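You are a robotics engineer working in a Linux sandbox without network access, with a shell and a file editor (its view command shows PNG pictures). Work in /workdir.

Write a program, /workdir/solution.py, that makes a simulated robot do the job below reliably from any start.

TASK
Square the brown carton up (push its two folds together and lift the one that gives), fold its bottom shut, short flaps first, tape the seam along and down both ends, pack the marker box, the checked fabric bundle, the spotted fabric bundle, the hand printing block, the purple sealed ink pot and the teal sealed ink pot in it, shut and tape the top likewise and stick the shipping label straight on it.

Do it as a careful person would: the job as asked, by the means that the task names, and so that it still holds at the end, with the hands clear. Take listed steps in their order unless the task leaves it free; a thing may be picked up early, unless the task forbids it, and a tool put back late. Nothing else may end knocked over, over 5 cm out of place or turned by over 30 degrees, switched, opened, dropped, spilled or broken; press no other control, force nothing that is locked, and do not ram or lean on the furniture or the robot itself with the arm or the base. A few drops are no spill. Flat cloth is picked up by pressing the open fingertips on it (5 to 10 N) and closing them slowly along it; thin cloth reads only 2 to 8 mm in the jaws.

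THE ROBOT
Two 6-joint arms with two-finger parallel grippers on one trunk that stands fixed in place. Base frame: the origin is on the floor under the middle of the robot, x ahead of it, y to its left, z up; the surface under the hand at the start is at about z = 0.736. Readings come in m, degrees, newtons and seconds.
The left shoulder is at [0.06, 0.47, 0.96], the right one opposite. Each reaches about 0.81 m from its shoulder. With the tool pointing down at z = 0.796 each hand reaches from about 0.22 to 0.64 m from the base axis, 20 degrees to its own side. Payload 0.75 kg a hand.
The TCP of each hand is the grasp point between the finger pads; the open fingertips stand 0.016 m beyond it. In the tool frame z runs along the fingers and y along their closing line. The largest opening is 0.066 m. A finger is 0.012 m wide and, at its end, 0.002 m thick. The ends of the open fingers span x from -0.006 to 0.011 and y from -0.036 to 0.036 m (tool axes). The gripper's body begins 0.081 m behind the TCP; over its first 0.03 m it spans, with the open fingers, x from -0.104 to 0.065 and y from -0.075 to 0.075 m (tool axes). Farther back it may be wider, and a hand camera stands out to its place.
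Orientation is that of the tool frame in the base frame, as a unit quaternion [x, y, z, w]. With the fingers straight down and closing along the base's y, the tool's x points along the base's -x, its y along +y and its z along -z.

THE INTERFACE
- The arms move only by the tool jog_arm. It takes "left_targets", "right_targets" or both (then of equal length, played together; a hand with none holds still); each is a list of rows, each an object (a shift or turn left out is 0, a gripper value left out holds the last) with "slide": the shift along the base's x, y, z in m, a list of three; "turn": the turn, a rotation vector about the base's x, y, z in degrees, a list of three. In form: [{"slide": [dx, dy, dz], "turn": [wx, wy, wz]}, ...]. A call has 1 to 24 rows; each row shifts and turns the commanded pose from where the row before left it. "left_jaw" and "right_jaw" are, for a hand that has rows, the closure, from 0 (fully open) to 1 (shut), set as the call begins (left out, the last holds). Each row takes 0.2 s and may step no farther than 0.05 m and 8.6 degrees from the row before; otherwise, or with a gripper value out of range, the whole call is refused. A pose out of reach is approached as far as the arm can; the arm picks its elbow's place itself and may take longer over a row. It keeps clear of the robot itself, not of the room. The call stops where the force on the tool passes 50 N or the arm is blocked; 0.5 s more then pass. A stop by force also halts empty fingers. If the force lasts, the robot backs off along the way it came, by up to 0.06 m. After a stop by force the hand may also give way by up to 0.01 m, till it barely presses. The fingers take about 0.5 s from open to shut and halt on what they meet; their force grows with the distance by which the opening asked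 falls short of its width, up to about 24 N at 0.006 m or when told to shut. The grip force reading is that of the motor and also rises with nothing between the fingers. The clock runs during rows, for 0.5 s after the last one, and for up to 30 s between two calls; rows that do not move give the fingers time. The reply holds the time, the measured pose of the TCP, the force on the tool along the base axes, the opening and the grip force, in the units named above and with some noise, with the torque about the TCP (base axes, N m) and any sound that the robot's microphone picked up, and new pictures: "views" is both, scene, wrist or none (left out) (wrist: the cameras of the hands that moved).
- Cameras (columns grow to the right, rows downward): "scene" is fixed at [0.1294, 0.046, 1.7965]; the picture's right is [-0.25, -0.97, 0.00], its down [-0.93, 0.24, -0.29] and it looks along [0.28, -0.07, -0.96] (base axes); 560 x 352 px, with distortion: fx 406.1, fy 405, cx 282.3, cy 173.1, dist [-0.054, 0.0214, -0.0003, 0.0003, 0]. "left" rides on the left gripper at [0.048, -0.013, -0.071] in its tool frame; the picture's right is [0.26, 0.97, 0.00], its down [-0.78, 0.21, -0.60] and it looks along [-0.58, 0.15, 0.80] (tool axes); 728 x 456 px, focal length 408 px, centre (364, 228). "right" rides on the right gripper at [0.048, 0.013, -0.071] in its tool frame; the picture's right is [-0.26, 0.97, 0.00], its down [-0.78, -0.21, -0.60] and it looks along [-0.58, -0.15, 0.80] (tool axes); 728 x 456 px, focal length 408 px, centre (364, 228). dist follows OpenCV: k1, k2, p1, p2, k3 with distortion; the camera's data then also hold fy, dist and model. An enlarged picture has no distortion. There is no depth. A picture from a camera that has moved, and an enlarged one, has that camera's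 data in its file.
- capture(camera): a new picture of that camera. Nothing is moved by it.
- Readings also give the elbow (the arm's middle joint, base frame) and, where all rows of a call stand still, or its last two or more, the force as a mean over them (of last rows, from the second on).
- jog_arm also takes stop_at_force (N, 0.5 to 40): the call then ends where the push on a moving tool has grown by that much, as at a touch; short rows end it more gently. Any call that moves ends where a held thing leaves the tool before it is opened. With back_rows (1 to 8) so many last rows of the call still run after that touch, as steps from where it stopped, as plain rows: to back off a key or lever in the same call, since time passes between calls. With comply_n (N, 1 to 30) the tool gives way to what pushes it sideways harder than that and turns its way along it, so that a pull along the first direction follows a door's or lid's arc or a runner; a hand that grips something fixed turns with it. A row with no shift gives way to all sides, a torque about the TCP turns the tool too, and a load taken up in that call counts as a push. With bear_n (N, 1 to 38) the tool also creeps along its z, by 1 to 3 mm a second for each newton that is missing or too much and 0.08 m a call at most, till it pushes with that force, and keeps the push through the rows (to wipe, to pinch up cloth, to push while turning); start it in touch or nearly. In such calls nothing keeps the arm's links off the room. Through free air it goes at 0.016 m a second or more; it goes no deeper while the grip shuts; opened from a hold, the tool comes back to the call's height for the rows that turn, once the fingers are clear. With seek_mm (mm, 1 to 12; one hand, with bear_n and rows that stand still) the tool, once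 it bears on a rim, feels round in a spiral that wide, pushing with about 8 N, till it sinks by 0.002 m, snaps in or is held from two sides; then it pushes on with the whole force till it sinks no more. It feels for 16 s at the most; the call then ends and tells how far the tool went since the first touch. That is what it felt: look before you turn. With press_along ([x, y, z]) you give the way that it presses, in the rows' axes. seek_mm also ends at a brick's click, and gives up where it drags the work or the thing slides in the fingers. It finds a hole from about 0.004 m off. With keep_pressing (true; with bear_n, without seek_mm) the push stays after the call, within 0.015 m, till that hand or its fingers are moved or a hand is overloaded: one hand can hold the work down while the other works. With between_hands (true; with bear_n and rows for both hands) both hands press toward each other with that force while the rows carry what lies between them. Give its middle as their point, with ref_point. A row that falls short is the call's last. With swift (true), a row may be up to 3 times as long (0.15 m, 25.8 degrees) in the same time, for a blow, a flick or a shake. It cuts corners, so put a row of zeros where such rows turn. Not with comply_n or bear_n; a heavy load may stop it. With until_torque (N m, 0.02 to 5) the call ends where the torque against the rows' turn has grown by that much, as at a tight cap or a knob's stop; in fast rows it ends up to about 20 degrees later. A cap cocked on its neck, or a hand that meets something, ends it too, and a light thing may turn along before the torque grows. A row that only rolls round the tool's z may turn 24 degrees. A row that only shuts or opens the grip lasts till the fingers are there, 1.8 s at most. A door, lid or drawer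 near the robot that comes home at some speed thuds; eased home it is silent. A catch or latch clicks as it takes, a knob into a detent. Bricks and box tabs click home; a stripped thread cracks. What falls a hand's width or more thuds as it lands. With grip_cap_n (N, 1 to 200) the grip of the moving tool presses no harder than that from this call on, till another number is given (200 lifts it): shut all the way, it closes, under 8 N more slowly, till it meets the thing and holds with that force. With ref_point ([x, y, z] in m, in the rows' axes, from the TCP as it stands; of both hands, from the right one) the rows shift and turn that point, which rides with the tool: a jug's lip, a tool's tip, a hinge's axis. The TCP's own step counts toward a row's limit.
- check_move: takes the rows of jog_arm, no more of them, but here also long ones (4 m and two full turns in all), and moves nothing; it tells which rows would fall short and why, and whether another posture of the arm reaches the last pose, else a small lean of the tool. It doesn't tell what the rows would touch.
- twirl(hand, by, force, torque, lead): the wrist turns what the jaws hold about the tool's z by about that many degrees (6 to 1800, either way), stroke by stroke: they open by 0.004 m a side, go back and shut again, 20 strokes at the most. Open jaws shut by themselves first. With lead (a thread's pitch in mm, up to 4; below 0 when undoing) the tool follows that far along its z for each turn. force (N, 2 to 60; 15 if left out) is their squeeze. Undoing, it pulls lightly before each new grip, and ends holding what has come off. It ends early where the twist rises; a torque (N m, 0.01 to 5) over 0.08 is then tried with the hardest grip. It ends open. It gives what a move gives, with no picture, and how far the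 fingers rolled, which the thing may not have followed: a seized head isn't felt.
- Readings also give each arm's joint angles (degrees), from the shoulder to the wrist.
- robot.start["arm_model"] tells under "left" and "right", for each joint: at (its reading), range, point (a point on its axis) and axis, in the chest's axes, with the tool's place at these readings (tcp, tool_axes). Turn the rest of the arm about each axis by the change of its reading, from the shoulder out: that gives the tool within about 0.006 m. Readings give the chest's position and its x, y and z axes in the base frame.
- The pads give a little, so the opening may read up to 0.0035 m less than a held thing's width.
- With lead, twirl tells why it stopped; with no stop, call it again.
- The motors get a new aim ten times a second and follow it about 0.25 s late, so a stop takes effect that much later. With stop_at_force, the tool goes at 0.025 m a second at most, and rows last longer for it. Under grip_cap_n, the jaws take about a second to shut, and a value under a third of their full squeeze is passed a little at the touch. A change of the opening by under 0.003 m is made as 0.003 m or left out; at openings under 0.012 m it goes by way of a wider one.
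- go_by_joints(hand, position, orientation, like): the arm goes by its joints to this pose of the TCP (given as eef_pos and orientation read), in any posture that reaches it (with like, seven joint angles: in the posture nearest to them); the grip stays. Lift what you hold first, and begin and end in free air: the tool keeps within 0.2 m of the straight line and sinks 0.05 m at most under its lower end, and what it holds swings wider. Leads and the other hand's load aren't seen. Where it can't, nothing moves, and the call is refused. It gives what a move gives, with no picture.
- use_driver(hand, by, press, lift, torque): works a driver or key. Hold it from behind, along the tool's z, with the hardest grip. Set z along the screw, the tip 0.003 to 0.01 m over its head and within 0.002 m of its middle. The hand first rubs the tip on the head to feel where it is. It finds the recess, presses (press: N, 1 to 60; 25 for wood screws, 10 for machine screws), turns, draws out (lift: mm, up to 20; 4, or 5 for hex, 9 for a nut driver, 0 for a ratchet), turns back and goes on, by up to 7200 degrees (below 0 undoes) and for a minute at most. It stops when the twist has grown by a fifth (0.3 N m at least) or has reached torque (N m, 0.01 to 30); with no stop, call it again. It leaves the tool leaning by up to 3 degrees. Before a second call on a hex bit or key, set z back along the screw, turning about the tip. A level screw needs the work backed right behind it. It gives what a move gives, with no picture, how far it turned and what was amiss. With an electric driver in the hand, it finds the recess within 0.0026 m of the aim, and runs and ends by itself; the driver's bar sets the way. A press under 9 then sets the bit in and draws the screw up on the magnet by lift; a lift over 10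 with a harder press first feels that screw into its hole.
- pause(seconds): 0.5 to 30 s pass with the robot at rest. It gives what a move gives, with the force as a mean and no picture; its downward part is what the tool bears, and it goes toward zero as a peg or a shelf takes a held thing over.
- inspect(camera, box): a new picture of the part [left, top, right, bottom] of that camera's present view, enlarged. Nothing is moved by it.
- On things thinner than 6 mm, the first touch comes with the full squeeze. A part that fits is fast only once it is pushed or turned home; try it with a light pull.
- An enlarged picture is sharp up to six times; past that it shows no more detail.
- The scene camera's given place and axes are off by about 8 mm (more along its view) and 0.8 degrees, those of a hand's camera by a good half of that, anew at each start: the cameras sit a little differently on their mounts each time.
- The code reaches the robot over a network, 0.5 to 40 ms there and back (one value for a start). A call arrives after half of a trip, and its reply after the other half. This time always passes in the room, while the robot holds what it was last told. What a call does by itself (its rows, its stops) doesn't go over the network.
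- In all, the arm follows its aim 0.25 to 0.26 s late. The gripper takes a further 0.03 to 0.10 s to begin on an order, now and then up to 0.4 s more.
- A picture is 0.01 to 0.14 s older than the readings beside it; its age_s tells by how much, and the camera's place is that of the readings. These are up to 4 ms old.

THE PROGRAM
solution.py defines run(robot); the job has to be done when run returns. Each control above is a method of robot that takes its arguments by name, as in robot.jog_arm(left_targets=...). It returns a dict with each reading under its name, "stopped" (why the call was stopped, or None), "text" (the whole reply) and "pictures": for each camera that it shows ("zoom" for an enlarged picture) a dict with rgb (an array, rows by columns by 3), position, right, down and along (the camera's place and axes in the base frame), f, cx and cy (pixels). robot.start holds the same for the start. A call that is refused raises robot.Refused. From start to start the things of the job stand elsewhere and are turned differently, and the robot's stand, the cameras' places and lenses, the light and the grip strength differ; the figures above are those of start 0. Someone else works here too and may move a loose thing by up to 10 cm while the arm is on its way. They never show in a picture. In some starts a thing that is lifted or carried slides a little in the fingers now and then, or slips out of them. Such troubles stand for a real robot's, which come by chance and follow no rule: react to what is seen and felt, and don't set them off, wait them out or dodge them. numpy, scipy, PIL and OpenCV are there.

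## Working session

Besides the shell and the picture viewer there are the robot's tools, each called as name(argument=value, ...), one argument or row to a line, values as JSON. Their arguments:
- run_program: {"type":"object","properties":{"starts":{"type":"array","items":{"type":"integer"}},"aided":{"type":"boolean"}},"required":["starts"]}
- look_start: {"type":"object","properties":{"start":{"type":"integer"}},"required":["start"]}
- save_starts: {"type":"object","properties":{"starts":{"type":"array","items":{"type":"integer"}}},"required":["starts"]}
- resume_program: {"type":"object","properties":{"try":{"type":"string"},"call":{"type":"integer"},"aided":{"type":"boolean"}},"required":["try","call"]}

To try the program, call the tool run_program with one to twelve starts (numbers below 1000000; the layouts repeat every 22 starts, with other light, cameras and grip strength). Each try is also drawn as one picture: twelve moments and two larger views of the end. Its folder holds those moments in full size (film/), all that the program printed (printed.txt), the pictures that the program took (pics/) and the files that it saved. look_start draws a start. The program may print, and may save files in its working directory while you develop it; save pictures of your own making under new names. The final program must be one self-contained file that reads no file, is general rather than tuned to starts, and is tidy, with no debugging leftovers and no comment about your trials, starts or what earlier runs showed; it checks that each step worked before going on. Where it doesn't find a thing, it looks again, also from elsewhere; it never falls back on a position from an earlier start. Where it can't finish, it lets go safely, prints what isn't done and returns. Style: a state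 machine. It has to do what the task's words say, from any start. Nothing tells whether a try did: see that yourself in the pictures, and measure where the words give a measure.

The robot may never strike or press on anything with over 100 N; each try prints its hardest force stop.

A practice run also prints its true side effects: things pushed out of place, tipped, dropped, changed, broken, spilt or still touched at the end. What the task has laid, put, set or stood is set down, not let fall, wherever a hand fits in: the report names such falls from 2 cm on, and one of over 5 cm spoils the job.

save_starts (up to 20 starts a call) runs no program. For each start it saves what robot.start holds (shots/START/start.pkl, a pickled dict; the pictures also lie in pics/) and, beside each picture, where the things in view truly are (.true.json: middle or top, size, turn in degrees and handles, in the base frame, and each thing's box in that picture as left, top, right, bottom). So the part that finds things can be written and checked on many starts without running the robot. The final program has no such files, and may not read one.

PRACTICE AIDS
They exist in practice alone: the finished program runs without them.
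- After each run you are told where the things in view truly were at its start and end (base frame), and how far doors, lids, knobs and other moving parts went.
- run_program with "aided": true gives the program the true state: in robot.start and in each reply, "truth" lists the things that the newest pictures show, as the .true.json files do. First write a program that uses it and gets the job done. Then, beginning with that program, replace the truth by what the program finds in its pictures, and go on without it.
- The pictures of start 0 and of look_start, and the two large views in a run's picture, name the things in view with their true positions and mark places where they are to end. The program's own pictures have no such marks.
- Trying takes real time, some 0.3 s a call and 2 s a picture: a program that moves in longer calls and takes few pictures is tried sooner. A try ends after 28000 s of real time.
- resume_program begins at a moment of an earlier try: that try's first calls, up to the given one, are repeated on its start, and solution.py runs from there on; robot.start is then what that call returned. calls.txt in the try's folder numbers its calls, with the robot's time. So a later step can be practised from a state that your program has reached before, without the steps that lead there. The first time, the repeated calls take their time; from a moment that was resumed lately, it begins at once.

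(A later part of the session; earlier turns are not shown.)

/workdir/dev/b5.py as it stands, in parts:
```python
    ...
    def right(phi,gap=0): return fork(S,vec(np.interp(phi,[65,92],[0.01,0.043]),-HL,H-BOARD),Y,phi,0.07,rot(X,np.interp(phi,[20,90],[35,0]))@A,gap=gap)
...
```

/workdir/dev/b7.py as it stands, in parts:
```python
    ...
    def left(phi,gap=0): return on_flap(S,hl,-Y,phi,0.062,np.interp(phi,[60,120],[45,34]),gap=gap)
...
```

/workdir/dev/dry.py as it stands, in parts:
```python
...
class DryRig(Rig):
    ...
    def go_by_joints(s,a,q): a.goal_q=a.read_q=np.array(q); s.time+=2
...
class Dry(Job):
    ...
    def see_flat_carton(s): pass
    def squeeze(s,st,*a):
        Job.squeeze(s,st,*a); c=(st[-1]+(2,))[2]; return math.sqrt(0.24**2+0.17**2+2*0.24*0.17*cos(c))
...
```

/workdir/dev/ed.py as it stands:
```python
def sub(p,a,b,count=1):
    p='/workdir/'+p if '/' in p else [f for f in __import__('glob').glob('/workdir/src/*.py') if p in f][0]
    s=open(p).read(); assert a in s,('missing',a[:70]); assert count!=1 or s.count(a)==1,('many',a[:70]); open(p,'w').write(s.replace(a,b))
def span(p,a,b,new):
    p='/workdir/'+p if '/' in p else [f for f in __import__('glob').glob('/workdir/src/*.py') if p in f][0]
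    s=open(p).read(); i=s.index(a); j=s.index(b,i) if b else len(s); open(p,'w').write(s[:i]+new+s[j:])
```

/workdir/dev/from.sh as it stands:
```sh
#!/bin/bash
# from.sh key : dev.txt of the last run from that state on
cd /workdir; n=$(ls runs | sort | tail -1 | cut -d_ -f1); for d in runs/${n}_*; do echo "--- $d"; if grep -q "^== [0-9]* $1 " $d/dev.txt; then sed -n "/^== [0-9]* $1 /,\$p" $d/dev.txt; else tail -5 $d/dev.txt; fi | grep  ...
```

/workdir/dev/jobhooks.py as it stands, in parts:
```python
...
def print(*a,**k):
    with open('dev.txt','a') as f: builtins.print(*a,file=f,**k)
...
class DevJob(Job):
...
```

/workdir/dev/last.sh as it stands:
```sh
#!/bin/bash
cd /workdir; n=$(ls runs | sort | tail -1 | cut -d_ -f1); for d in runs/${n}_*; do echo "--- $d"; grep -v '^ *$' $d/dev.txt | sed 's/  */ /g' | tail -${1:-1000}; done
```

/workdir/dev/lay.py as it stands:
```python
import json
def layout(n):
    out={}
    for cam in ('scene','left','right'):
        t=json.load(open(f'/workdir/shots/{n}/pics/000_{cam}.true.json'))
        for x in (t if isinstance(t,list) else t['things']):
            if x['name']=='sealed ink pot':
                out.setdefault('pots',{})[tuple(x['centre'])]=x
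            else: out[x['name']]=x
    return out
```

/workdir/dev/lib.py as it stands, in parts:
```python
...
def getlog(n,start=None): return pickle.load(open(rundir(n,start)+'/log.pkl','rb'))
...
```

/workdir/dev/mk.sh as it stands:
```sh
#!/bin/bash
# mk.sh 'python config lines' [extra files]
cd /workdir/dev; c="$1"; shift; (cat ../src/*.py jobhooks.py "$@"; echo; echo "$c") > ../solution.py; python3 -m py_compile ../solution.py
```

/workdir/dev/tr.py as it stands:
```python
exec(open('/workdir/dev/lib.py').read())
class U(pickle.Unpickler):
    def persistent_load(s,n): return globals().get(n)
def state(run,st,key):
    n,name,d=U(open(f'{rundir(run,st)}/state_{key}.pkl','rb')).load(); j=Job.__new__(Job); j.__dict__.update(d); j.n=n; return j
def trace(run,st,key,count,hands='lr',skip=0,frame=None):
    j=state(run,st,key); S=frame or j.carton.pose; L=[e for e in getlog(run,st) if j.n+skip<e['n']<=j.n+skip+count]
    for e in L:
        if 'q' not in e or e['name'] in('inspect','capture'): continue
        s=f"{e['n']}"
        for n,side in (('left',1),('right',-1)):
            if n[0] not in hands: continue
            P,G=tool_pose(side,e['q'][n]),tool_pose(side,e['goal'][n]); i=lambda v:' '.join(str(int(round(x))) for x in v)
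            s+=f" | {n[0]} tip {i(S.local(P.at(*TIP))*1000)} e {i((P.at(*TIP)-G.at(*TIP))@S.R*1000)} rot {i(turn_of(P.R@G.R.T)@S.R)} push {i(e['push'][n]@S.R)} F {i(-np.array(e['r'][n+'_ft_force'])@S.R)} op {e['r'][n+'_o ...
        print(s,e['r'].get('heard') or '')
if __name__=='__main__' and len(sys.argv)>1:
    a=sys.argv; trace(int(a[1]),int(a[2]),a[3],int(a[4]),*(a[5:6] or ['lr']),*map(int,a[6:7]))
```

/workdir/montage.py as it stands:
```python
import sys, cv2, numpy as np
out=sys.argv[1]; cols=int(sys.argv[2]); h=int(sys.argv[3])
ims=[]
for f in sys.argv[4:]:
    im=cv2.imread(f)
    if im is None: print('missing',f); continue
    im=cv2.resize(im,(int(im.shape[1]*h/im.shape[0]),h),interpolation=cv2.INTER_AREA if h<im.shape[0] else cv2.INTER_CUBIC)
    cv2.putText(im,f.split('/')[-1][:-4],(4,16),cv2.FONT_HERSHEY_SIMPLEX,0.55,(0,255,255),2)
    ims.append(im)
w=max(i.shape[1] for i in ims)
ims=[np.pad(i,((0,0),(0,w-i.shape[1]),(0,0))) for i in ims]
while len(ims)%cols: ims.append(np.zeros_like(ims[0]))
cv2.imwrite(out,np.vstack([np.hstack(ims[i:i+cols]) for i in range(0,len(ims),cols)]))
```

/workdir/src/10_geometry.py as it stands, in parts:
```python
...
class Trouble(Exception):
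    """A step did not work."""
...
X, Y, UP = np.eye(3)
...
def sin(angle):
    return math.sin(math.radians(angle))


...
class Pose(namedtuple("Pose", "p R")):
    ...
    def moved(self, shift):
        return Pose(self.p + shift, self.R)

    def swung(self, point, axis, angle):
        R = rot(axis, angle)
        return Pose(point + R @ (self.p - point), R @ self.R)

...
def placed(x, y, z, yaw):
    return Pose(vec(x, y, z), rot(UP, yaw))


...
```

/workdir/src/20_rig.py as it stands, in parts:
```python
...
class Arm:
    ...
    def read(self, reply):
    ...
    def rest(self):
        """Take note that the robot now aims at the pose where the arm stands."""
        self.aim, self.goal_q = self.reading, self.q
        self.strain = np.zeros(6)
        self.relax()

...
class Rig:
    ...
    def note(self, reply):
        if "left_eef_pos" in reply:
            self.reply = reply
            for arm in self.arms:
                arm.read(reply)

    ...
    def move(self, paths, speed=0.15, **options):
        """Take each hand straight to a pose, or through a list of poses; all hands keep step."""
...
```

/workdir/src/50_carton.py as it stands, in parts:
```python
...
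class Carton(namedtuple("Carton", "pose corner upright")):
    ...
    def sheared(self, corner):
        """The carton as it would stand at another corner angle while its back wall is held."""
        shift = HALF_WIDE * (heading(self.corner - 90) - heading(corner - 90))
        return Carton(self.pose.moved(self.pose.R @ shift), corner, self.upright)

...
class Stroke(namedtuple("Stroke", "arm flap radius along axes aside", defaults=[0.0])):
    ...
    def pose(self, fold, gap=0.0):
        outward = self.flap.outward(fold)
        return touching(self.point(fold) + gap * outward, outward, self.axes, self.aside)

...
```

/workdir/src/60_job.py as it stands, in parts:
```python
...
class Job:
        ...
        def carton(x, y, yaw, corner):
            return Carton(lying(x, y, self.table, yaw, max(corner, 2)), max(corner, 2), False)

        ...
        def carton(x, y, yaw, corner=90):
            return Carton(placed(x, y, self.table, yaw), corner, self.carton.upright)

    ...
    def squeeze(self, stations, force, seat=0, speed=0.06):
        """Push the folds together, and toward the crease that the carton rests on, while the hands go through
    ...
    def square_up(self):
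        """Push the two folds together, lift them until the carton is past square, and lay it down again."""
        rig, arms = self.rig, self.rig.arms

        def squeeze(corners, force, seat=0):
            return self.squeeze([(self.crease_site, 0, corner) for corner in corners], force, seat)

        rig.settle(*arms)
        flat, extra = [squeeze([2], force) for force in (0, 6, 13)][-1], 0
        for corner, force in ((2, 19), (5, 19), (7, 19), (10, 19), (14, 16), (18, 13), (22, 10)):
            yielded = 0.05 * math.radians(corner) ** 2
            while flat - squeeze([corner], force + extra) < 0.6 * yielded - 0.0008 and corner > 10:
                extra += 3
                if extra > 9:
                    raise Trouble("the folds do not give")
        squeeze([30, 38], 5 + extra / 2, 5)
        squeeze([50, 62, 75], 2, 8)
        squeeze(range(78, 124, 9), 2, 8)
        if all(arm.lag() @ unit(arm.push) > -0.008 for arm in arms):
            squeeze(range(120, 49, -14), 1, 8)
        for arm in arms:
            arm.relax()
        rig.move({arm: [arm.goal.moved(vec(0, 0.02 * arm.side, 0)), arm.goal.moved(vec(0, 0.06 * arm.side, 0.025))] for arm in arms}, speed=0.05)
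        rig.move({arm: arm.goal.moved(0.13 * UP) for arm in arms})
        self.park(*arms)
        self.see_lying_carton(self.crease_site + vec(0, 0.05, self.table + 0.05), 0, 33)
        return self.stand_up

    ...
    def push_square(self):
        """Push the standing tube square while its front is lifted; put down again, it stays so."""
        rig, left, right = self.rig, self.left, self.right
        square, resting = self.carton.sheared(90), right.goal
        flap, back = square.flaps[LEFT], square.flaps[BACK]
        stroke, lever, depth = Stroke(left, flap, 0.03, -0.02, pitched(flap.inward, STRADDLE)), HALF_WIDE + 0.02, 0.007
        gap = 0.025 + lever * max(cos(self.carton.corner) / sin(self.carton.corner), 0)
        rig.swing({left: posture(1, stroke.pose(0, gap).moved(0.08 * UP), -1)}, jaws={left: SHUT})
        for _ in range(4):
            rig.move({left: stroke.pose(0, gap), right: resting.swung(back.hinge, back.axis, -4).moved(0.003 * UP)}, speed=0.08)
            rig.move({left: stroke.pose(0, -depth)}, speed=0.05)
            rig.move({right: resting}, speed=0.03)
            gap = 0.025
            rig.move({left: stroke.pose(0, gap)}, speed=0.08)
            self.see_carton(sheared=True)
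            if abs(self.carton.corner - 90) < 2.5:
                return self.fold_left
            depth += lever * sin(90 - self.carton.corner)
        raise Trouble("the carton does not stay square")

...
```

run_program(
  starts=[3,17,1],
  aided=true,
)

```text
start 3: the program ran to its end; ended at 103 s after 91 calls; force stops 0; side effects: none; picture: runs/078_start3/film.png
truly, at the start (base frame, m): brown carton middle [0.456, 0.062, 0.742], turned -102.0 degrees; marker box middle [0.657, 0.293, 0.751], turned -104.0 degrees; brown carton inside top [0.412, 0.071, 0.829], turned -102.0 degrees; checked fabric bundle middle [0.325, 0.412, 0.757], turned -70.0 degrees; spotted fabric bundle middle [0.51, 0.44, 0.757], turned -100.0 degrees; hand printing block middle [0.497, 0.31, 0.762], turned -96.0 degrees; sealed ink pot middle [0.335, 0.31, 0.761], turned -51.0 degrees; sealed ink pot middle [0.427, 0.311, 0.761], turned -79.0 degrees; shipping label middle [0.462, -0.485, 0.816], turned -81.0 degrees; brown carton back bottom flap middle [0.33, -0.085, 0.752], turned to 0.0 degrees (shut 90.0, open 0.0); brown carton back wall middle [0.421, -0.104, 0.752], turned to 178.0 degrees (shut 90.0, open 0.0); brown carton front bottom flap middle [0.364, 0.081, 0.742], turned to 0.0 degrees (shut 90.0, open 0.0); brown carton left bottom flap middle [0.375, 0.115, 0.749], turned to 0.0 degrees (shut 90.0, open 0.0); brown carton left wall middle [0.463, 0.097, 0.749], turned to 2.0 degrees (shut 90.0, open 0.0); brown carton back top flap middle [0.513, -0.123, 0.752], turned to 0.0 degrees (shut 90.0, open 0.0); brown carton front top flap middle [0.548, 0.043, 0.742], turned to 0.0 degrees (shut 90.0, open 0.0)
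truly, at the end (base frame, m): brown carton middle [0.447, 0.103, 0.759], turned -88.0 degrees; marker box middle [0.657, 0.293, 0.751], turned -104.0 degrees; brown carton inside top [0.404, 0.103, 0.846], turned -88.0 degrees; checked fabric bundle middle [0.325, 0.412, 0.757], turned -70.0 degrees; spotted fabric bundle middle [0.51, 0.44, 0.757], turned -100.0 degrees; hand printing block middle [0.497, 0.31, 0.762], turned -96.0 degrees; sealed ink pot middle [0.335, 0.31, 0.761], turned -51.0 degrees; sealed ink pot middle [0.427, 0.311, 0.761], turned -79.0 degrees; shipping label middle [0.462, -0.485, 0.816], turned -81.0 degrees; brown carton left wall middle [0.446, 0.139, 0.769], turned to 4.6 degrees (shut 90.0, open 0.0); brown carton back wall middle [0.452, -0.066, 0.778], turned to 175.4 degrees (shut 90.0, open 0.0); brown carton left top flap middle [0.536, 0.141, 0.768], turned to -0.0 degrees (shut 90.0, open 0.0); brown carton left bottom flap middle [0.357, 0.136, 0.77], turned to -0.0 degrees (shut 90.0, open 0.0); brown carton back bottom flap middle [0.358, -0.069, 0.779], turned to -0.0 degrees (shut 90.0, open 0.0); brown carton front top flap middle [0.541, 0.106, 0.758], turned to 0.1 degrees (shut 90.0, open 0.0); brown carton back top flap middle [0.546, -0.063, 0.777], turned to -0.0 degrees (shut 90.0, open 0.0)
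truly, parts that move: brown carton back bottom flap turns from 90 (shut) to 0 (open) degrees: 0 at the start, 0 to 0 on the way, -0 at the end; brown carton back wall turns from 90 (shut) to 0 (open) degrees: 178 at the start, 165.2 to 178 on the way, 175.4 at the end; brown carton front bottom flap turns from 90 (shut) to 0 (open) degrees: 0 at the start, 0 to 0 on the way, 0 at the end; brown carton left bottom flap turns from 90 (shut) to 0 (open) degrees: 0 at the start, 0 to 0 on the way, -0 at the end; brown carton left wall turns from 90 (shut) to 0 (open) degrees: 2 at the start, 2 to 14.8 on the way, 4.6 at the end; brown carton back top flap turns from 90 (shut) to 0 (open) degrees: 0 at the start, 0 to 0 on the way, -0 at the end; brown carton front top flap turns from 90 (shut) to 0 (open) degrees: 0 at the start, 0 to 0.1 on the way, 0.1 at the end; brown carton right top flap turns from 90 (shut) to 0 (open) degrees: -0 at the start, -0 to -0 on the way, -0 at the end

start 17: the program ran to its end; ended at 183 s after 138 calls; force stops 0; side effects: kit carton back bottom is still touched; picture: runs/078_start17/film.png
truly, at the start (base frame, m): brown carton middle [0.421, -0.04, 0.736], turned -84.0 degrees; marker box middle [0.666, 0.229, 0.744], turned -85.0 degrees; brown carton inside top [0.377, -0.045, 0.823], turned -84.0 degrees; checked fabric bundle middle [0.398, 0.3, 0.75], turned -62.0 degrees; spotted fabric bundle middle [0.549, 0.275, 0.75], turned -67.0 degrees; hand printing block middle [0.58, 0.154, 0.756], turned -113.0 degrees; sealed ink pot middle [0.391, 0.181, 0.755], turned -66.0 degrees; sealed ink pot middle [0.472, 0.196, 0.755], turned -102.0 degrees; shipping label middle [0.41, -0.586, 0.809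], turned -67.0 degrees; brown carton front bottom flap middle [0.328, -0.051, 0.736], turned to 0.0 degrees (shut 90.0, open 0.0); brown carton left bottom flap middle [0.328, -0.015, 0.743], turned to 0.0 degrees (shut 90.0, open 0.0); brown carton back bottom flap middle [0.347, -0.22, 0.746], turned to 0.0 degrees (shut 90.0, open 0.0); brown carton left wall middle [0.418, -0.005, 0.743], turned to 2.0 degrees (shut 90.0, open 0.0); brown carton back wall middle [0.44, -0.209, 0.746], turned to 178.0 degrees (shut 90.0, open 0.0); brown carton left top flap middle [0.507, 0.004, 0.743], turned to 0.0 degrees (shut 90.0, open 0.0); brown carton front top flap middle [0.515, -0.03, 0.736], turned to 0.0 degrees (shut 90.0, open 0.0)
truly, at the end (base frame, m): brown carton middle [0.304, -0.104, 0.875], turned -93.0 degrees; marker box middle [0.666, 0.229, 0.744], turned -85.0 degrees; brown carton inside top [0.391, -0.108, 0.918], turned -93.0 degrees; checked fabric bundle middle [0.398, 0.3, 0.75], turned -62.0 degrees; spotted fabric bundle middle [0.549, 0.275, 0.75], turned -67.0 degrees; hand printing block middle [0.58, 0.154, 0.756], turned -113.0 degrees; sealed ink pot middle [0.391, 0.181, 0.755], turned -66.0 degrees; sealed ink pot middle [0.472, 0.196, 0.755], turned -102.0 degrees; shipping label middle [0.41, -0.586, 0.809], turned -67.0 degrees; brown carton left bottom flap middle [0.397, -0.002, 0.961], turned to 1.5 degrees (shut 90.0, open 0.0); brown carton back bottom flap middle [0.474, -0.143, 0.967], turned to 0.5 degrees (shut 90.0, open 0.0); brown carton left wall middle [0.395, -0.003, 0.871], turned to 79.2 degrees (shut 90.0, open 0.0); brown carton right bottom flap middle [0.382, -0.244, 0.966], turned to 0.1 degrees (shut 90.0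, open 0.0); brown carton back wall middle [0.472, -0.145, 0.873], turned to 100.8 degrees (shut 90.0, open 0.0); brown carton front bottom flap middle [0.305, -0.102, 0.969], turned to -0.0 degrees (shut 90.0, open 0.0); brown carton right wall middle [0.381, -0.246, 0.876], turned to 79.2 degrees (shut 90.0, open 0.0)
truly, parts that move: brown carton front bottom flap turns from 90 (shut) to 0 (open) degrees: 0 at the start, 0 to 0 on the way, -0 at the end; brown carton left bottom flap turns from 90 (shut) to 0 (open) degrees: 0 at the start, 0 to 1.9 on the way, 1.5 at the end; brown carton back bottom flap turns from 90 (shut) to 0 (open) degrees: 0 at the start, -14.9 to 0.7 on the way, 0.5 at the end; brown carton left wall turns from 90 (shut) to 0 (open) degrees: 2 at the start, 2 to 128.7 on the way, 79.2 at the end; brown carton back wall turns from 90 (shut) to 0 (open) degrees: 178 at the start, 51.3 to 178 on the way, 100.8 at the end; brown carton left top flap turns from 90 (shut) to 0 (open) degrees: 0 at the start, 0 to 0.1 on the way, 0.1 at the end; brown carton front top flap turns from 90 (shut) to 0 (open) degrees: 0 at the start, 0 to 0.1 on the way, 0.1 at the end; brown carton back top flap turns from 90 (shut) to 0 (open) degrees: 0 at the start, -0.1 to 3 on the way, 3 at the end

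start 1: the program ran to its end; ended at 277 s after 204 calls; force stops 0; side effects: kit carton back bottom is still touched; kit carton front bottom is still touched; kit gun is still touched; picture: runs/078_start1/film.png
truly, at the start (base frame, m): brown carton middle [0.454, 0.067, 0.736], turned -85.0 degrees; marker box middle [0.611, 0.305, 0.744], turned -89.0 degrees; brown carton inside top [0.41, 0.064, 0.822], turned -85.0 degrees; checked fabric bundle middle [0.352, 0.35, 0.75], turned -80.0 degrees; spotted fabric bundle middle [0.496, 0.361, 0.75], turned -80.0 degrees; hand printing block middle [0.514, 0.263, 0.755], turned -77.0 degrees; sealed ink pot middle [0.335, 0.248, 0.754], turned -65.0 degrees; sealed ink pot middle [0.424, 0.255, 0.754], turned -65.0 degrees; shipping label middle [0.492, -0.471, 0.809], turned -85.0 degrees; brown carton back bottom flap middle [0.374, -0.11, 0.745], turned to 0.0 degrees (shut 90.0, open 0.0); brown carton back wall middle [0.468, -0.102, 0.745], turned to 178.0 degrees (shut 90.0, open 0.0); brown carton front bottom flap middle [0.361, 0.06, 0.736], turned to 0.0 degrees (shut 90.0, open 0.0); brown carton left bottom flap middle [0.362, 0.095, 0.743], turned to 0.0 degrees (shut 90.0, open 0.0); brown carton left wall middle [0.452, 0.102, 0.743], turned to 2.0 degrees (shut 90.0, open 0.0); brown carton back top flap middle [0.561, -0.095, 0.745], turned to 0.0 degrees (shut 90.0, open 0.0); tissue paper pack middle [0.536, 0.56, 0.749], turned -83.0 degrees
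truly, at the end (base frame, m): brown carton middle [0.361, -0.127, 0.87], turned -36.0 degrees; marker box middle [0.611, 0.305, 0.744], turned -89.0 degrees; brown carton inside top [0.413, -0.057, 0.915], turned -36.0 degrees; checked fabric bundle middle [0.352, 0.35, 0.75], turned -80.0 degrees; spotted fabric bundle middle [0.496, 0.361, 0.75], turned -80.0 degrees; hand printing block middle [0.514, 0.263, 0.755], turned -77.0 degrees; sealed ink pot middle [0.335, 0.248, 0.754], turned -65.0 degrees; sealed ink pot middle [0.424, 0.255, 0.754], turned -65.0 degrees; shipping label middle [0.492, -0.471, 0.809], turned -85.0 degrees; brown carton left bottom flap middle [0.351, -0.014, 0.917], turned to 90.0 degrees (shut 90.0, open 0.0); red tape gun middle [0.581, -0.276, 1.126], turned -8.0 degrees; brown carton back bottom flap middle [0.444, -0.026, 0.921], turned to 90.3 degrees (shut 90.0, open 0.0); brown carton front bottom flap middle [0.387, -0.093, 0.92], turned to 90.3 degrees (shut 90.0, open 0.0); brown carton left wall middle [0.317, 0.013, 0.87], turned to 87.7 degrees (shut 90.0, open 0.0); brown carton back wall middle [0.469, 0.009, 0.87], turned to 92.3 degrees (shut 90.0, open 0.0); brown carton right bottom flap middle [0.479, -0.105, 0.917], turned to 90.0 degrees (shut 90.0, open 0.0)
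truly, parts that move: brown carton back bottom flap turns from 90 (shut) to 0 (open) degrees: 0 at the start, -15.5 to 90.3 on the way, 90.3 at the end; brown carton back wall turns from 90 (shut) to 0 (open) degrees: 178 at the start, 56.6 to 178 on the way, 92.3 at the end; brown carton front bottom flap turns from 90 (shut) to 0 (open) degrees: 0 at the start, -0.4 to 90.3 on the way, 90.3 at the end; brown carton left bottom flap turns from 90 (shut) to 0 (open) degrees: 0 at the start, 0 to 109 on the way, 90 at the end; brown carton left wall turns from 90 (shut) to 0 (open) degrees: 2 at the start, 2 to 123.4 on the way, 87.7 at the end; brown carton back top flap turns from 90 (shut) to 0 (open) degrees: 0 at the start, -2.2 to 2.8 on the way, -2.2 at the end; brown carton front top flap turns from 90 (shut) to 0 (open) degrees: 0 at the start, 0 to 3.7 on the way, 3.7 at the end; brown carton left top flap turns from 90 (shut) to 0 (open) degrees: 0 at the start, -1 to 0.1 on the way, -1 at the end
```

```bash
cd /workdir; dev/from.sh square_up
```

```text
--- runs/078_start1
== 75 square_up t=93 k=1.25
 card 0.96 table 0.009 96 seen [0.586 0.002] 2 th 46/None err [-1. -1. -1.] -0.1 t0 
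== 97 stand_up t=122 k=1.25
 card 0.84 table 0.012 109 seen [ 0.398 -0.045] -3 th 70/70 err [ 2. 3. -6.] 0.6 t91 bt3
 bt3
== 110 push_square t=144 k=1.25
 card 0.77 table 0.039 118 seen [ 0.388 -0.079] -3 th 92/92 err [ 0. 3. -5.] 0.1 t90 
== 119 fold_left t=158 k=1.25
 card 0.92 table 0.022 135 seen [ 0.383 -0.075] -3 th 90/90 err [ 1. 1. -3.] -0.4 t90 lb86
 lb86
== 136 fold_right t=179 k=1.70
 lb89 bb45 rb89
== 148 carry_over t=200 k=1.24
 card 0.91 table 0.020 149 seen [ 0.385 -0.06 ] -3 th 90/88 err [ 0. -2. -1.] -1.3 t90 lb89 bb45 rb89
 card 0.77 table 0.025 158 seen [ 0.415 -0.051] 50 th 90/88 err [ 1. -1. -2.] -0.4 t89 lb89 bb42 rb89
 lb89 bb42 rb89
== 159 fold_front t=219 k=1.24
 fb90 rb90 lb90 bb41
== 168 fold_back t=230 k=0.94
 card 0.80 table 0.021 172 seen [ 0.418 -0.055] 53 th 90/88 err [ 1. -2. -1.] -0.9 t90 fb90 rb90 bb21 lb90
 card 0.76 table 0.029 184 seen [ 0.416 -0.056] 52 th 90/88 err [ 1. 2. -1.] -1.8 t90 lb90 bb90 fb90 rb90
 lb90 bb90 fb90 rb90
== 185 take_gun t=257 k=0.72
take_gun: go_by_joints was refused: it found no way there; nothing moved
 lb90 bb90 fb90 rb90
end 204
--- runs/078_start17
== 77 square_up t=96 k=1.25
 card 0.97 table 0.011 97 seen [ 0.564 -0.073] 3 th 43/None err [-1. -3. -2.] 0.0 t0 
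== 98 stand_up t=124 k=1.25
 card 0.88 table 0.030 113 seen [ 0.401 -0.105] -4 th 64/65 err [ 5. 3. -7.] -1.1 t92 bt3
 bt3
== 114 push_square t=149 k=1.25
 card 0.86 table 0.031 122 seen [ 0.39 -0.126] -3 th 80/79 err [ 2. 0. -5.] 0.4 t90 
 card 0.86 table 0.027 127 seen [ 0.391 -0.122] -3 th 74/75 err [ 2. 1. -5.] 0.4 t90 
 card 0.87 table 0.024 132 seen [ 0.392 -0.122] -3 th 74/75 err [ 2. 0. -6.] -0.2 t91 
 card 0.87 table 0.020 137 seen [ 0.39 -0.126] -3 th 78/79 err [ 2. -0. -6.] -0.4 t91 
push_square: the carton does not stay square
end 138
--- runs/078_start3
== 76 square_up t=92 k=1.25
90 STOPPED stopped in row 1 (left hand): the arm was blocked (hand on something outside); the commanded pose is
square_up: stopped in row 1 (left hand): the arm was blocked (hand on something outside); the commanded pose is now the measured one
end 91
```

```bash
cd /workdir; sed -i 's/def squeeze(s,st,\*a):/def squeeze(s,st,*a,**k):/' dev/dry.py; cat > tmp/a.py <<'E'
exec(open('/workdir/dev/cv.py').read())
for r,s,n in ((78,3,14),(78,1,17)):
    j=state(r,s,'square_up'); print(j.left.table,j.right.table)
    trace(r,s,'square_up',n,'lr',0,frame=placed(*j.crease_site[:2],j.table,0))
E
python3 tmp/a.py | sed 's/ op 6[56].[0-9]//g'; grep table runs/078_start3/dev.txt | tail -1; cp runs/078_start3/s091* tmp/m.png
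```

```text
0.7399306629231137 0.741727503555697
77 | l tip 1 214 9 e 1 1 0 rot 0 0 0 push 0 0 0 F -10 6 6 | r tip 0 -142 14 e 0 1 0 rot 0 0 0 push 0 0 0 F -8 -6 4 
78 | l tip -1 213 9 e -1 0 0 rot 1 0 0 push 0 0 0 F 9 -6 -3 | r tip 0 -142 14 e 0 1 0 rot 0 0 0 push 0 0 0 F -8 -6 5 
79 | l tip -1 209 8 e -1 1 -1 rot 0 0 0 push 0 0 0 F 9 -5 -2 | r tip -1 -139 14 e -1 -1 0 rot 0 0 0 push 0 0 0 F 10 8 -2 
80 | l tip -1 207 8 e -1 -1 -1 rot 1 0 0 push 0 -6 0 F 3 -7 -2 | r tip -1 -137 14 e -1 1 0 rot 0 0 0 push 0 6 0 F 10 13 -2 
81 | l tip -2 207 8 e -2 -1 -1 rot 0 0 0 push 0 -13 0 F 10 -17 0 | r tip -2 -136 14 e -2 1 0 rot 0 0 0 push 0 13 0 F 3 14 -2 
82 | l tip -2 207 8 e -2 -1 -1 rot 0 0 0 push 0 -19 0 F 10 -24 -3 | r tip -1 -136 14 e -1 1 0 rot 0 0 0 push 0 19 0 F 4 22 -4 
83 | l tip 0 208 9 e 0 0 -3 rot 0 0 0 push 0 -19 0 F -13 -11 8 | r tip -1 -135 21 e -1 2 -2 rot 0 0 0 push 0 19 0 F -13 9 8 
84 | l tip -1 209 11 e -1 0 -5 rot 0 0 0 push 0 -19 0 F -14 -12 10 | r tip -2 -134 26 e -2 3 -2 rot 0 0 0 push 0 19 0 F -12 8 8 
85 | l tip -1 209 17 e -1 0 -4 rot 0 0 0 push 0 -19 0 F -13 -13 10 | r tip 0 -135 34 e 0 1 -1 rot 0 0 0 push 0 19 0 F -13 9 7 
86 | l tip -2 210 27 e -2 1 -4 rot 0 0 0 push 0 -16 0 F -13 -10 10 | r tip -1 -135 41 e -1 1 -1 rot 0 0 0 push 0 16 0 F -13 6 6 
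87 | l tip -5 210 28 e -5 1 -3 rot 0 1 0 push 0 -19 0 F -5 -17 8 | r tip -1 -135 42 e -1 1 -1 rot 0 0 0 push 0 19 0 F -12 10 7 
88 | l tip -4 210 28 e -4 1 -3 rot 0 1 0 push 0 -22 0 F -9 -19 8 | r tip -1 -134 42 e -1 1 -1 rot 0 0 0 push 0 22 0 F -3 18 6 
89 | l tip -4 209 28 e -4 0 -3 rot 0 1 0 push 0 -25 0 F -10 -20 7 | r tip -1 -133 44 e -1 3 1 rot 0 0 0 push 0 25 0 F -3 22 5 
90 | l tip -2 211 28 e -2 3 -15 rot 1 1 1 push 0 -22 0 F 1 -2 0 | r tip -1 -134 44 e -1 1 -5 rot -3 0 0 push 0 22 0 F -1 1 -1 
0.7330229850827111 0.7326237962268578
76 | l tip 0 212 10 e 0 -1 0 rot 0 0 0 push 0 0 0 F 11 -6 -3 | r tip 1 -143 13 e 1 0 -1 rot 0 0 0 push 0 0 0 F 10 5 -3 
77 | l tip 0 214 10 e 0 1 0 rot 0 0 0 push 0 0 0 F -10 7 8 | r tip 1 -143 12 e 1 0 -1 rot 0 0 0 push 0 0 0 F 11 6 -4 
78 | l tip 0 214 10 e 0 1 0 rot 0 0 0 push 0 0 0 F -12 7 8 | r tip 0 -144 12 e 0 -1 -1 rot 0 0 0 push 0 0 0 F -7 -4 8 
79 | l tip -1 210 11 e -1 2 1 rot 0 0 0 push 0 0 0 F 9 -7 -3 | r tip 0 -138 14 e 0 0 1 rot 0 0 0 push 0 0 0 F 9 6 -3 
80 | l tip -1 209 11 e -1 1 1 rot 0 0 0 push 0 -6 0 F 5 -10 -3 | r tip -1 -136 14 e -1 2 0 rot 0 0 0 push 0 6 0 F 6 9 -4 
81 | l tip -1 209 12 e -1 1 1 rot 0 0 0 push 0 -13 0 F 4 -17 -5 | r tip -1 -136 14 e -1 2 0 rot 0 0 0 push 0 13 0 F 10 19 -3 
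82 | l tip -1 209 12 e -1 1 1 rot 0 0 0 push 0 -19 0 F 8 -25 -4 | r tip -1 -136 14 e -1 2 0 rot 0 0 0 push 0 19 0 F 14 28 -5 
83 | l tip 1 209 13 e 1 1 0 rot 0 0 0 push 0 -19 0 F -16 -9 8 | r tip 0 -136 19 e 0 1 -3 rot 0 0 1 push 0 19 0 F -13 11 8 
84 | l tip 1 210 16 e 1 1 0 rot 0 0 0 push 0 -19 0 F -15 -9 10 | r tip 0 -135 24 e 0 2 -3 rot 0 0 1 push 0 19 0 F -11 13 8 
85 | l tip 1 209 21 e 1 0 -1 rot 0 0 0 push 0 -19 0 F -16 -11 8 | r tip 0 -135 33 e 0 1 -1 rot 0 0 0 push 0 19 0 F -14 10 7 
86 | l tip -1 209 31 e -1 0 -1 rot 0 0 0 push 0 -16 0 F -15 -9 8 | r tip 1 -135 41 e 1 0 0 rot 0 0 1 push 0 16 0 F -14 9 6 
87 | l tip -2 208 46 e -2 0 2 rot 0 0 0 push 0 -13 0 F -14 -4 6 | r tip 2 -135 48 e 2 1 0 rot 0 -1 1 push 0 13 0 F -14 6 6 
88 | l tip -2 207 58 e -2 -1 2 rot 0 0 0 push 0 -10 0 F -13 -2 6 | r tip 1 -134 54 e 1 1 1 rot 0 -1 1 push 0 10 0 F -11 3 8 
89 | l tip -1 203 89 e -1 -1 2 rot 0 0 0 push 0 -10 -1 F -12 -2 5 | r tip 0 -128 86 e 0 1 1 rot 0 0 0 push 0 10 -2 F -12 4 4 
90 | l tip -1 192 156 e -1 -1 0 rot 0 0 0 push 0 -9 -4 F -2 -8 -6 | r tip 0 -100 149 e 0 1 1 rot 0 0 1 push 0 8 -6 F -5 6 -6 
91 | l tip 1 153 223 e 1 2 -3 rot 0 0 0 push 0 -7 -6 F 8 -10 -10 | r tip 0 -48 196 e 0 0 -1 rot 0 0 0 push 0 5 -8 F 8 8 -12 op 64.5 
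92 | l tip -1 200 114 e -1 -1 3 rot 0 0 0 push 0 -8 -3 F 10 -11 -5 | r tip 1 -121 107 e 1 1 0 rot 0 0 0 push 0 8 -4 F 8 11 -6 
   table seen 0.7407 felt 0.7399 0.7417 edge 0.276 4
```

View /workdir/tmp/m.png

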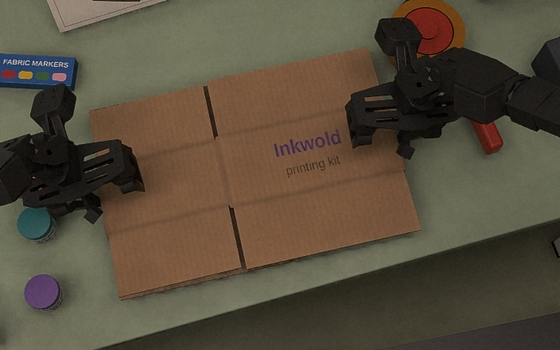

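```bash
cd /workdir; grep -h "^2 0" runs/07[356]*/dev.txt | cut -c1-90; cat > tmp/a.py <<'E'
exec(open('/workdir/dev/cv.py').read())
L=getlog(78,1)
for e in L[184:]:
    if e['name'] in('jog_arm','go_by_joints'): print(e['n'],e['name'],e.get('q',{}).get('right',np.zeros(1)).round(),np.round(e['r'].get('right_eef_pos',0),3),e['r'].get('right_opening'),{k:np.round(v,2) for k,v in e['kw'].items() if k in('like','position')})
print(L[-3]['q'])
E
python3 tmp/a.py; ls runs/078_start1/pics | tail -12;  python3 montage.py tmp/m.png 3 340 runs/078_start1/s{136,148,159,168,185,204}*
```

```text
2 0 0.4; 5 0 0.6; 7 0 0.8; 10 0 1.0; 14 0 2.5; 18 0 5.0; 22 0 7.3; span 0.2038845680634032
2 0 0.0; 5 0 0.1; 7 0 0.5; 10 0 1.3; 14 0 3.2; 18 0 5.6; 22 0 8.3; span 0.2090227644544613
2 0 0.0; 5 0 0.3; 7 0 0.9; 10 0 1.1; 14 0 3.2; 18 0 5.6; 22 0 8.3; span 0.206061391230885
2 0 0.3; 5 0 0.6; 7 0 0.7; 10 0 1.8; 14 0 3.1; 18 0 4.9; 22 0 7.5; span 0.2076575052401543
2 0 0.4; 5 0 0.7; 7 0 1.0; 10 0 1.6; 14 0 3.0; 18 0 5.5; 22 0 8.0; span 0.2045151860465064
2 0 0.1; 5 0 0.5; 7 0 0.5; 10 0 1.6; 14 0 3.0; 18 0 4.9; 22 0 7.8; span 0.2006009962258463
2 0 0.2; 5 0 0.2; 7 0 0.7; 10 0 1.5; 14 0 3.0; 18 0 5.6; 22 0 8.3; span 0.2058842171003290
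2 0 -0.2; 5 0 0.2; 7 0 0.1; 10 0 0.1; 14 6 2.8; 18 6 5.5; 22 6 12.4; span 0.18164109693052
2 0 0.1; 5 0 0.4; 7 0 0.8; 10 0 1.6; 14 0 3.1; 18 0 5.7; 22 0 8.0; span 0.2038734438274671
2 0 0.1; 5 0 0.0; 7 0 0.5; 10 0 1.5; 14 0 3.0; 18 0 5.2; 22 0 7.5; span 0.1797624633569709
188 jog_arm [ 14.  -8. 118.  57.  14. -44.] [ 0.507 -0.311  1.077] 0.0452 {}
189 go_by_joints [ 25.   1. 119.  75. -18. -52.] [ 0.534 -0.308  1.028] 0.0452 {'position': array([ 0.53, -0.31,  1.03]), 'like': array([ 25.23,   1.09,   0.  , 119.12,  76.33, -17.83, -53.03])}
190 jog_arm [ 25.   1. 119.  77. -18. -53.] [ 0.533 -0.31   1.026] 0.0452 {}
191 jog_arm [ 25.  22. 127.  77. -18. -54.] [ 0.48  -0.335  0.809] 0.0452 {}
192 jog_arm [ 25.  22. 127.  77. -18. -53.] [ 0.478 -0.335  0.802] 0.0452 {}
193 jog_arm [ 25.  23. 126.  77. -18. -54.] [ 0.481 -0.333  0.802] 0.0452 {}
194 jog_arm [ 25.  23. 126.  75. -18. -52.] [ 0.482 -0.333  0.804] 0.0452 {}
196 jog_arm [ 26.  31. 125.  54. -21. -29.] [ 0.481 -0.332  0.755] 0.045 {}
197 jog_arm [ 26.  32. 125.  55. -22. -30.] [ 0.481 -0.329  0.755] 0.022 {}
199 jog_arm [ 26.  23. 126.  76. -18. -53.] [ 0.477 -0.332  0.797] 0.022 {}
200 jog_arm [ 25.  -2. 114.  74. -17. -51.] [ 0.547 -0.3    1.094] 0.022 {}
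202 jog_arm [ 25.  -1. 111.  73. -14. -41.] [ 0.552 -0.285  1.107] 0.0217 {}
203 go_by_joints [0.] 0 None {'position': array([ 0.58, -0.2 ,  1.15]), 'like': array([23.6 ,  6.66,  0.  , 93.39, 56.23, 12.41, 31.64])}
{'left': array([ 61.9428,  27.0182,  81.7198, -21.9628,  41.6316,  37.9643]), 'right': array([ 25.227 ,  -1.0416, 111.1595,  72.9659, -13.8333, -40.9099])}
217_zoom.json
217_zoom.png
218_zoom.json
218_zoom.png
226_right.json
226_right.png
230_right.json
230_right.png
233_right.json
233_right.png
236_zoom.json
236_zoom.png
```

View /workdir/tmp/m.png

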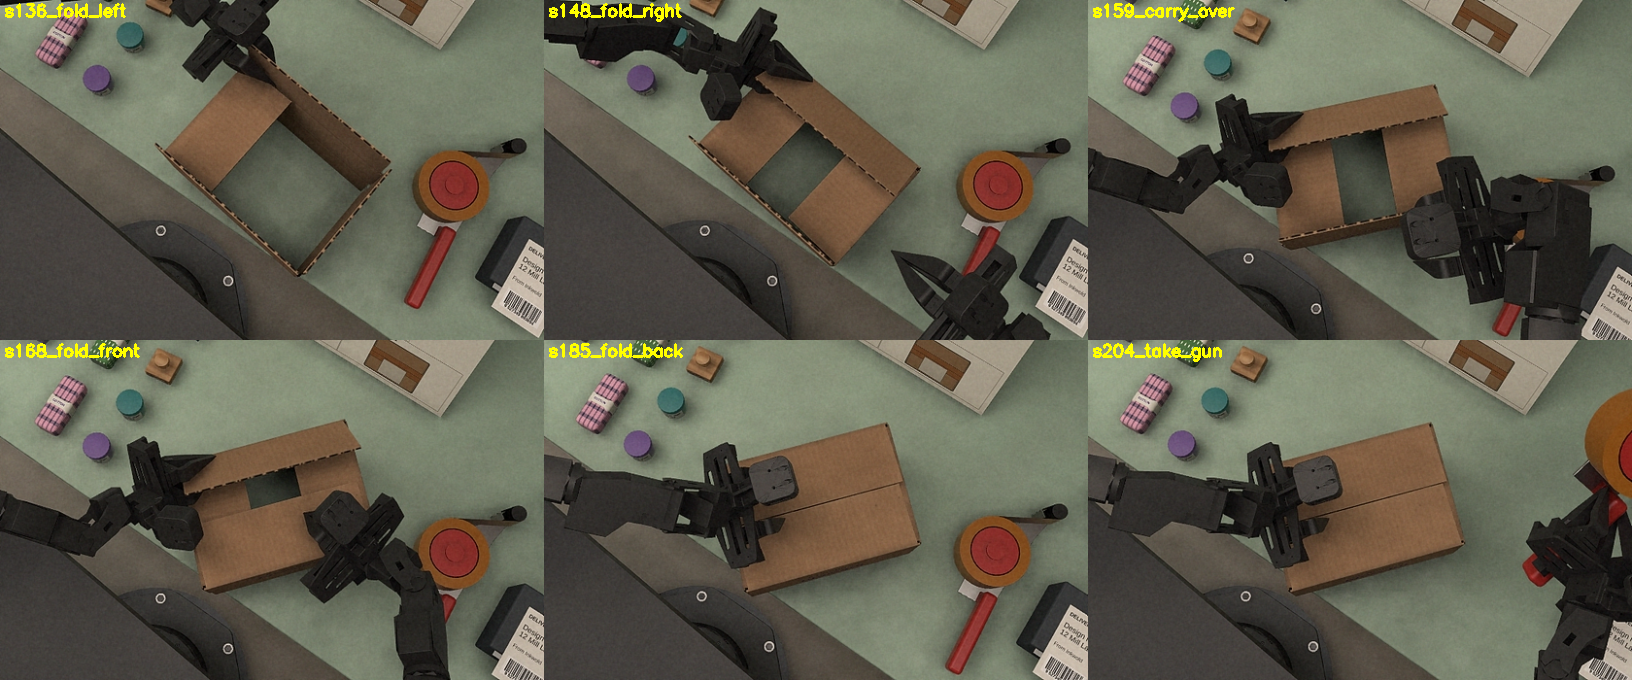

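```bash
cd /workdir; cat > tmp/e.py <<'E'
exec(open('/workdir/dev/ed.py').read())
span('60_job','        flat, extra = [squeeze','        squeeze([50, 62, 75]','''        flat = [squeeze([2], force) for force in (0, 6, 13, 19)][-1]
        for corner, force in ((5, 19), (7, 19), (10, 19), (14, 16), (18, 13)):
            squeeze([corner], force)
        if flat - squeeze([22], 10) < 0.003:
            squeeze([14, 7, 2], 5)
            raise Trouble("the folds do not give")
        squeeze([30, 38], 5, 5)
''')
sub('60_job','square, resting = self.carton.sheared(90), right.goal','square, held = self.carton.sheared(90), right.goal')
sub('60_job','for _ in range(4):\n            rig.move({left: stroke.pose(0, gap), right: resting.swung','for firmer in range(1, 5):\n            rig.move({left: stroke.pose(0, gap), right: held.swung')
sub('60_job','rig.move({right: resting}, speed=0.03)','rig.move({right: held.swung(back.hinge, back.axis, 1 + firmer).moved(-0.002 * firmer * UP)}, speed=0.03)')
sub('60_job','depth += lever * sin(90 - self.carton.corner)','depth += lever * sin(np.clip(90 - self.carton.corner, -5, 5))')
E
python3 tmp/e.py
cat > dev/x.py <<'E'

def xp(self):
    rig, left, right = self.rig, self.left, self.right
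    rig.note(ROBOT.start); right.rest(); q0=right.q.copy()
    def go(q):
        try: rig.go_by_joints(right,np.array(q,float)); print(np.round(q),'ok',right.q.round(),round(rig.reply['clock'],1),right.opening); return True
        except Trouble as e: print(np.round(q),e)
    for q in ([23.6,6.7,93,56,12,32],[25,-1,111,56,12,32],[23.6,6.7,93,73,12,-41],[25,-1,111,73,12,-41],[25,-1,111,73,-14,32],[25,-20,130,56,12,32]):
        if go(q): go(q0)
DevJob.xp=xp
E
dev/mk.sh "RESUME=('078_start1','end','xp')" x.py; tail -4 runs/078_start1/calls.txt | cut -c1-100
```

```text
200 275.6 s jog_arm
201 275.6 s capture
202 276.7 s jog_arm
203 276.8 s inspect
```

resume_program(
  try="078_start1",
  call=202,
  aided=true,
)

```text
start 1: the program ran to its end; ended at 286 s after 10 calls; force stops 0; side effects: kit carton back bottom is still touched; kit carton front bottom is still touched; kit gun is still touched; picture: runs/079_start1/film.png
truly, at the start (base frame, m): brown carton middle [0.454, 0.067, 0.736], turned -85.0 degrees; marker box middle [0.611, 0.305, 0.744], turned -89.0 degrees; brown carton inside top [0.41, 0.064, 0.822], turned -85.0 degrees; checked fabric bundle middle [0.352, 0.35, 0.75], turned -80.0 degrees; spotted fabric bundle middle [0.496, 0.361, 0.75], turned -80.0 degrees; hand printing block middle [0.514, 0.263, 0.755], turned -77.0 degrees; sealed ink pot middle [0.335, 0.248, 0.754], turned -65.0 degrees; sealed ink pot middle [0.424, 0.255, 0.754], turned -65.0 degrees; shipping label middle [0.492, -0.471, 0.809], turned -85.0 degrees; brown carton back bottom flap middle [0.374, -0.11, 0.745], turned to 0.0 degrees (shut 90.0, open 0.0); brown carton back wall middle [0.468, -0.102, 0.745], turned to 178.0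 degrees (shut 90.0, open 0.0); brown carton front bottom flap middle [0.361, 0.06, 0.736], turned to 0.0 degrees (shut 90.0, open 0.0); brown carton left bottom flap middle [0.362, 0.095, 0.743], turned to 0.0 degrees (shut 90.0, open 0.0); brown carton left wall middle [0.452, 0.102, 0.743], turned to 2.0 degrees (shut 90.0, open 0.0); brown carton back top flap middle [0.561, -0.095, 0.745], turned to 0.0 degrees (shut 90.0, open 0.0); tissue paper pack middle [0.536, 0.56, 0.749], turned -83.0 degrees
truly, at the end (base frame, m): brown carton middle [0.361, -0.127, 0.87], turned -36.0 degrees; marker box middle [0.611, 0.305, 0.744], turned -89.0 degrees; brown carton inside top [0.413, -0.057, 0.915], turned -36.0 degrees; checked fabric bundle middle [0.352, 0.35, 0.75], turned -80.0 degrees; spotted fabric bundle middle [0.496, 0.361, 0.75], turned -80.0 degrees; hand printing block middle [0.514, 0.263, 0.755], turned -77.0 degrees; sealed ink pot middle [0.335, 0.248, 0.754], turned -65.0 degrees; sealed ink pot middle [0.424, 0.255, 0.754], turned -65.0 degrees; shipping label middle [0.492, -0.471, 0.809], turned -85.0 degrees; brown carton left bottom flap middle [0.351, -0.014, 0.917], turned to 90.0 degrees (shut 90.0, open 0.0); red tape gun middle [0.581, -0.274, 1.115], turned -7.0 degrees; brown carton back bottom flap middle [0.444, -0.026, 0.921], turned to 90.3 degrees (shut 90.0, open 0.0); brown carton front bottom flap middle [0.387, -0.093, 0.92], turned to 90.3 degrees (shut 90.0, open 0.0); brown carton left wall middle [0.317, 0.013, 0.87], turned to 87.7 degrees (shut 90.0, open 0.0); brown carton back wall middle [0.469, 0.009, 0.87], turned to 92.3 degrees (shut 90.0, open 0.0); brown carton right bottom flap middle [0.48, -0.105, 0.917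], turned to 90.0 degrees (shut 90.0, open 0.0)
truly, parts that move: brown carton back bottom flap turns from 90 (shut) to 0 (open) degrees: 0 at the start, -15.5 to 90.3 on the way, 90.3 at the end; brown carton back wall turns from 90 (shut) to 0 (open) degrees: 178 at the start, 56.6 to 178 on the way, 92.3 at the end; brown carton front bottom flap turns from 90 (shut) to 0 (open) degrees: 0 at the start, -0.4 to 90.3 on the way, 90.3 at the end; brown carton left bottom flap turns from 90 (shut) to 0 (open) degrees: 0 at the start, 0 to 109 on the way, 90 at the end; brown carton left wall turns from 90 (shut) to 0 (open) degrees: 2 at the start, 2 to 123.4 on the way, 87.7 at the end; brown carton back top flap turns from 90 (shut) to 0 (open) degrees: 0 at the start, -6.7 to 6.8 on the way, -2.2 at the end; brown carton front top flap turns from 90 (shut) to 0 (open) degrees: 0 at the start, 0 to 12.1 on the way, 7.9 at the end; brown carton left top flap turns from 90 (shut) to 0 (open) degrees: 0 at the start, -1 to 0.1 on the way, -1 at the end
```

```bash
cd /workdir; dev/last.sh; python3 montage.py tmp/m.png 2 400 runs/078_start1/pics/{226,230,233}_right.png runs/078_start1/film/11*
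```

```text
--- runs/079_start1
== 204 xp t=277 k=0.72
[24. 7. 93. 56. 12. 32.] go_by_joints was refused: it found no way there; nothing moved
[ 25 -1 111 56 12 32] go_by_joints was refused: it found no way there; nothing moved
[ 24. 7. 93. 73. 12. -41.] ok [ 24. 7. 94. 75. 12. -43.] 278.0 0.0217
[ 25. -1. 111. 73. -14. -41.] ok [ 25. -0. 112. 73. -13. -40.] 279.2 0.0217
[ 25 -1 111 73 12 -41] ok [ 25. -0. 112. 73. 12. -41.] 280.5 0.0217
[ 25. -1. 111. 73. -14. -41.] ok [ 25. -0. 112. 72. -13. -40.] 281.7 0.0217
[ 25 -1 111 73 -14 32] ok [ 25. -0. 111. 74. -14. 32.] 283.7 0.0217
[ 25. -1. 111. 73. -14. -41.] ok [ 25. -0. 112. 74. -13. -42.] 285.7 0.0217
[ 25 -20 130 56 12 32] go_by_joints was refused: it found no way there; nothing moved
 lb90 bb90 fb90 rb90
end 214
```

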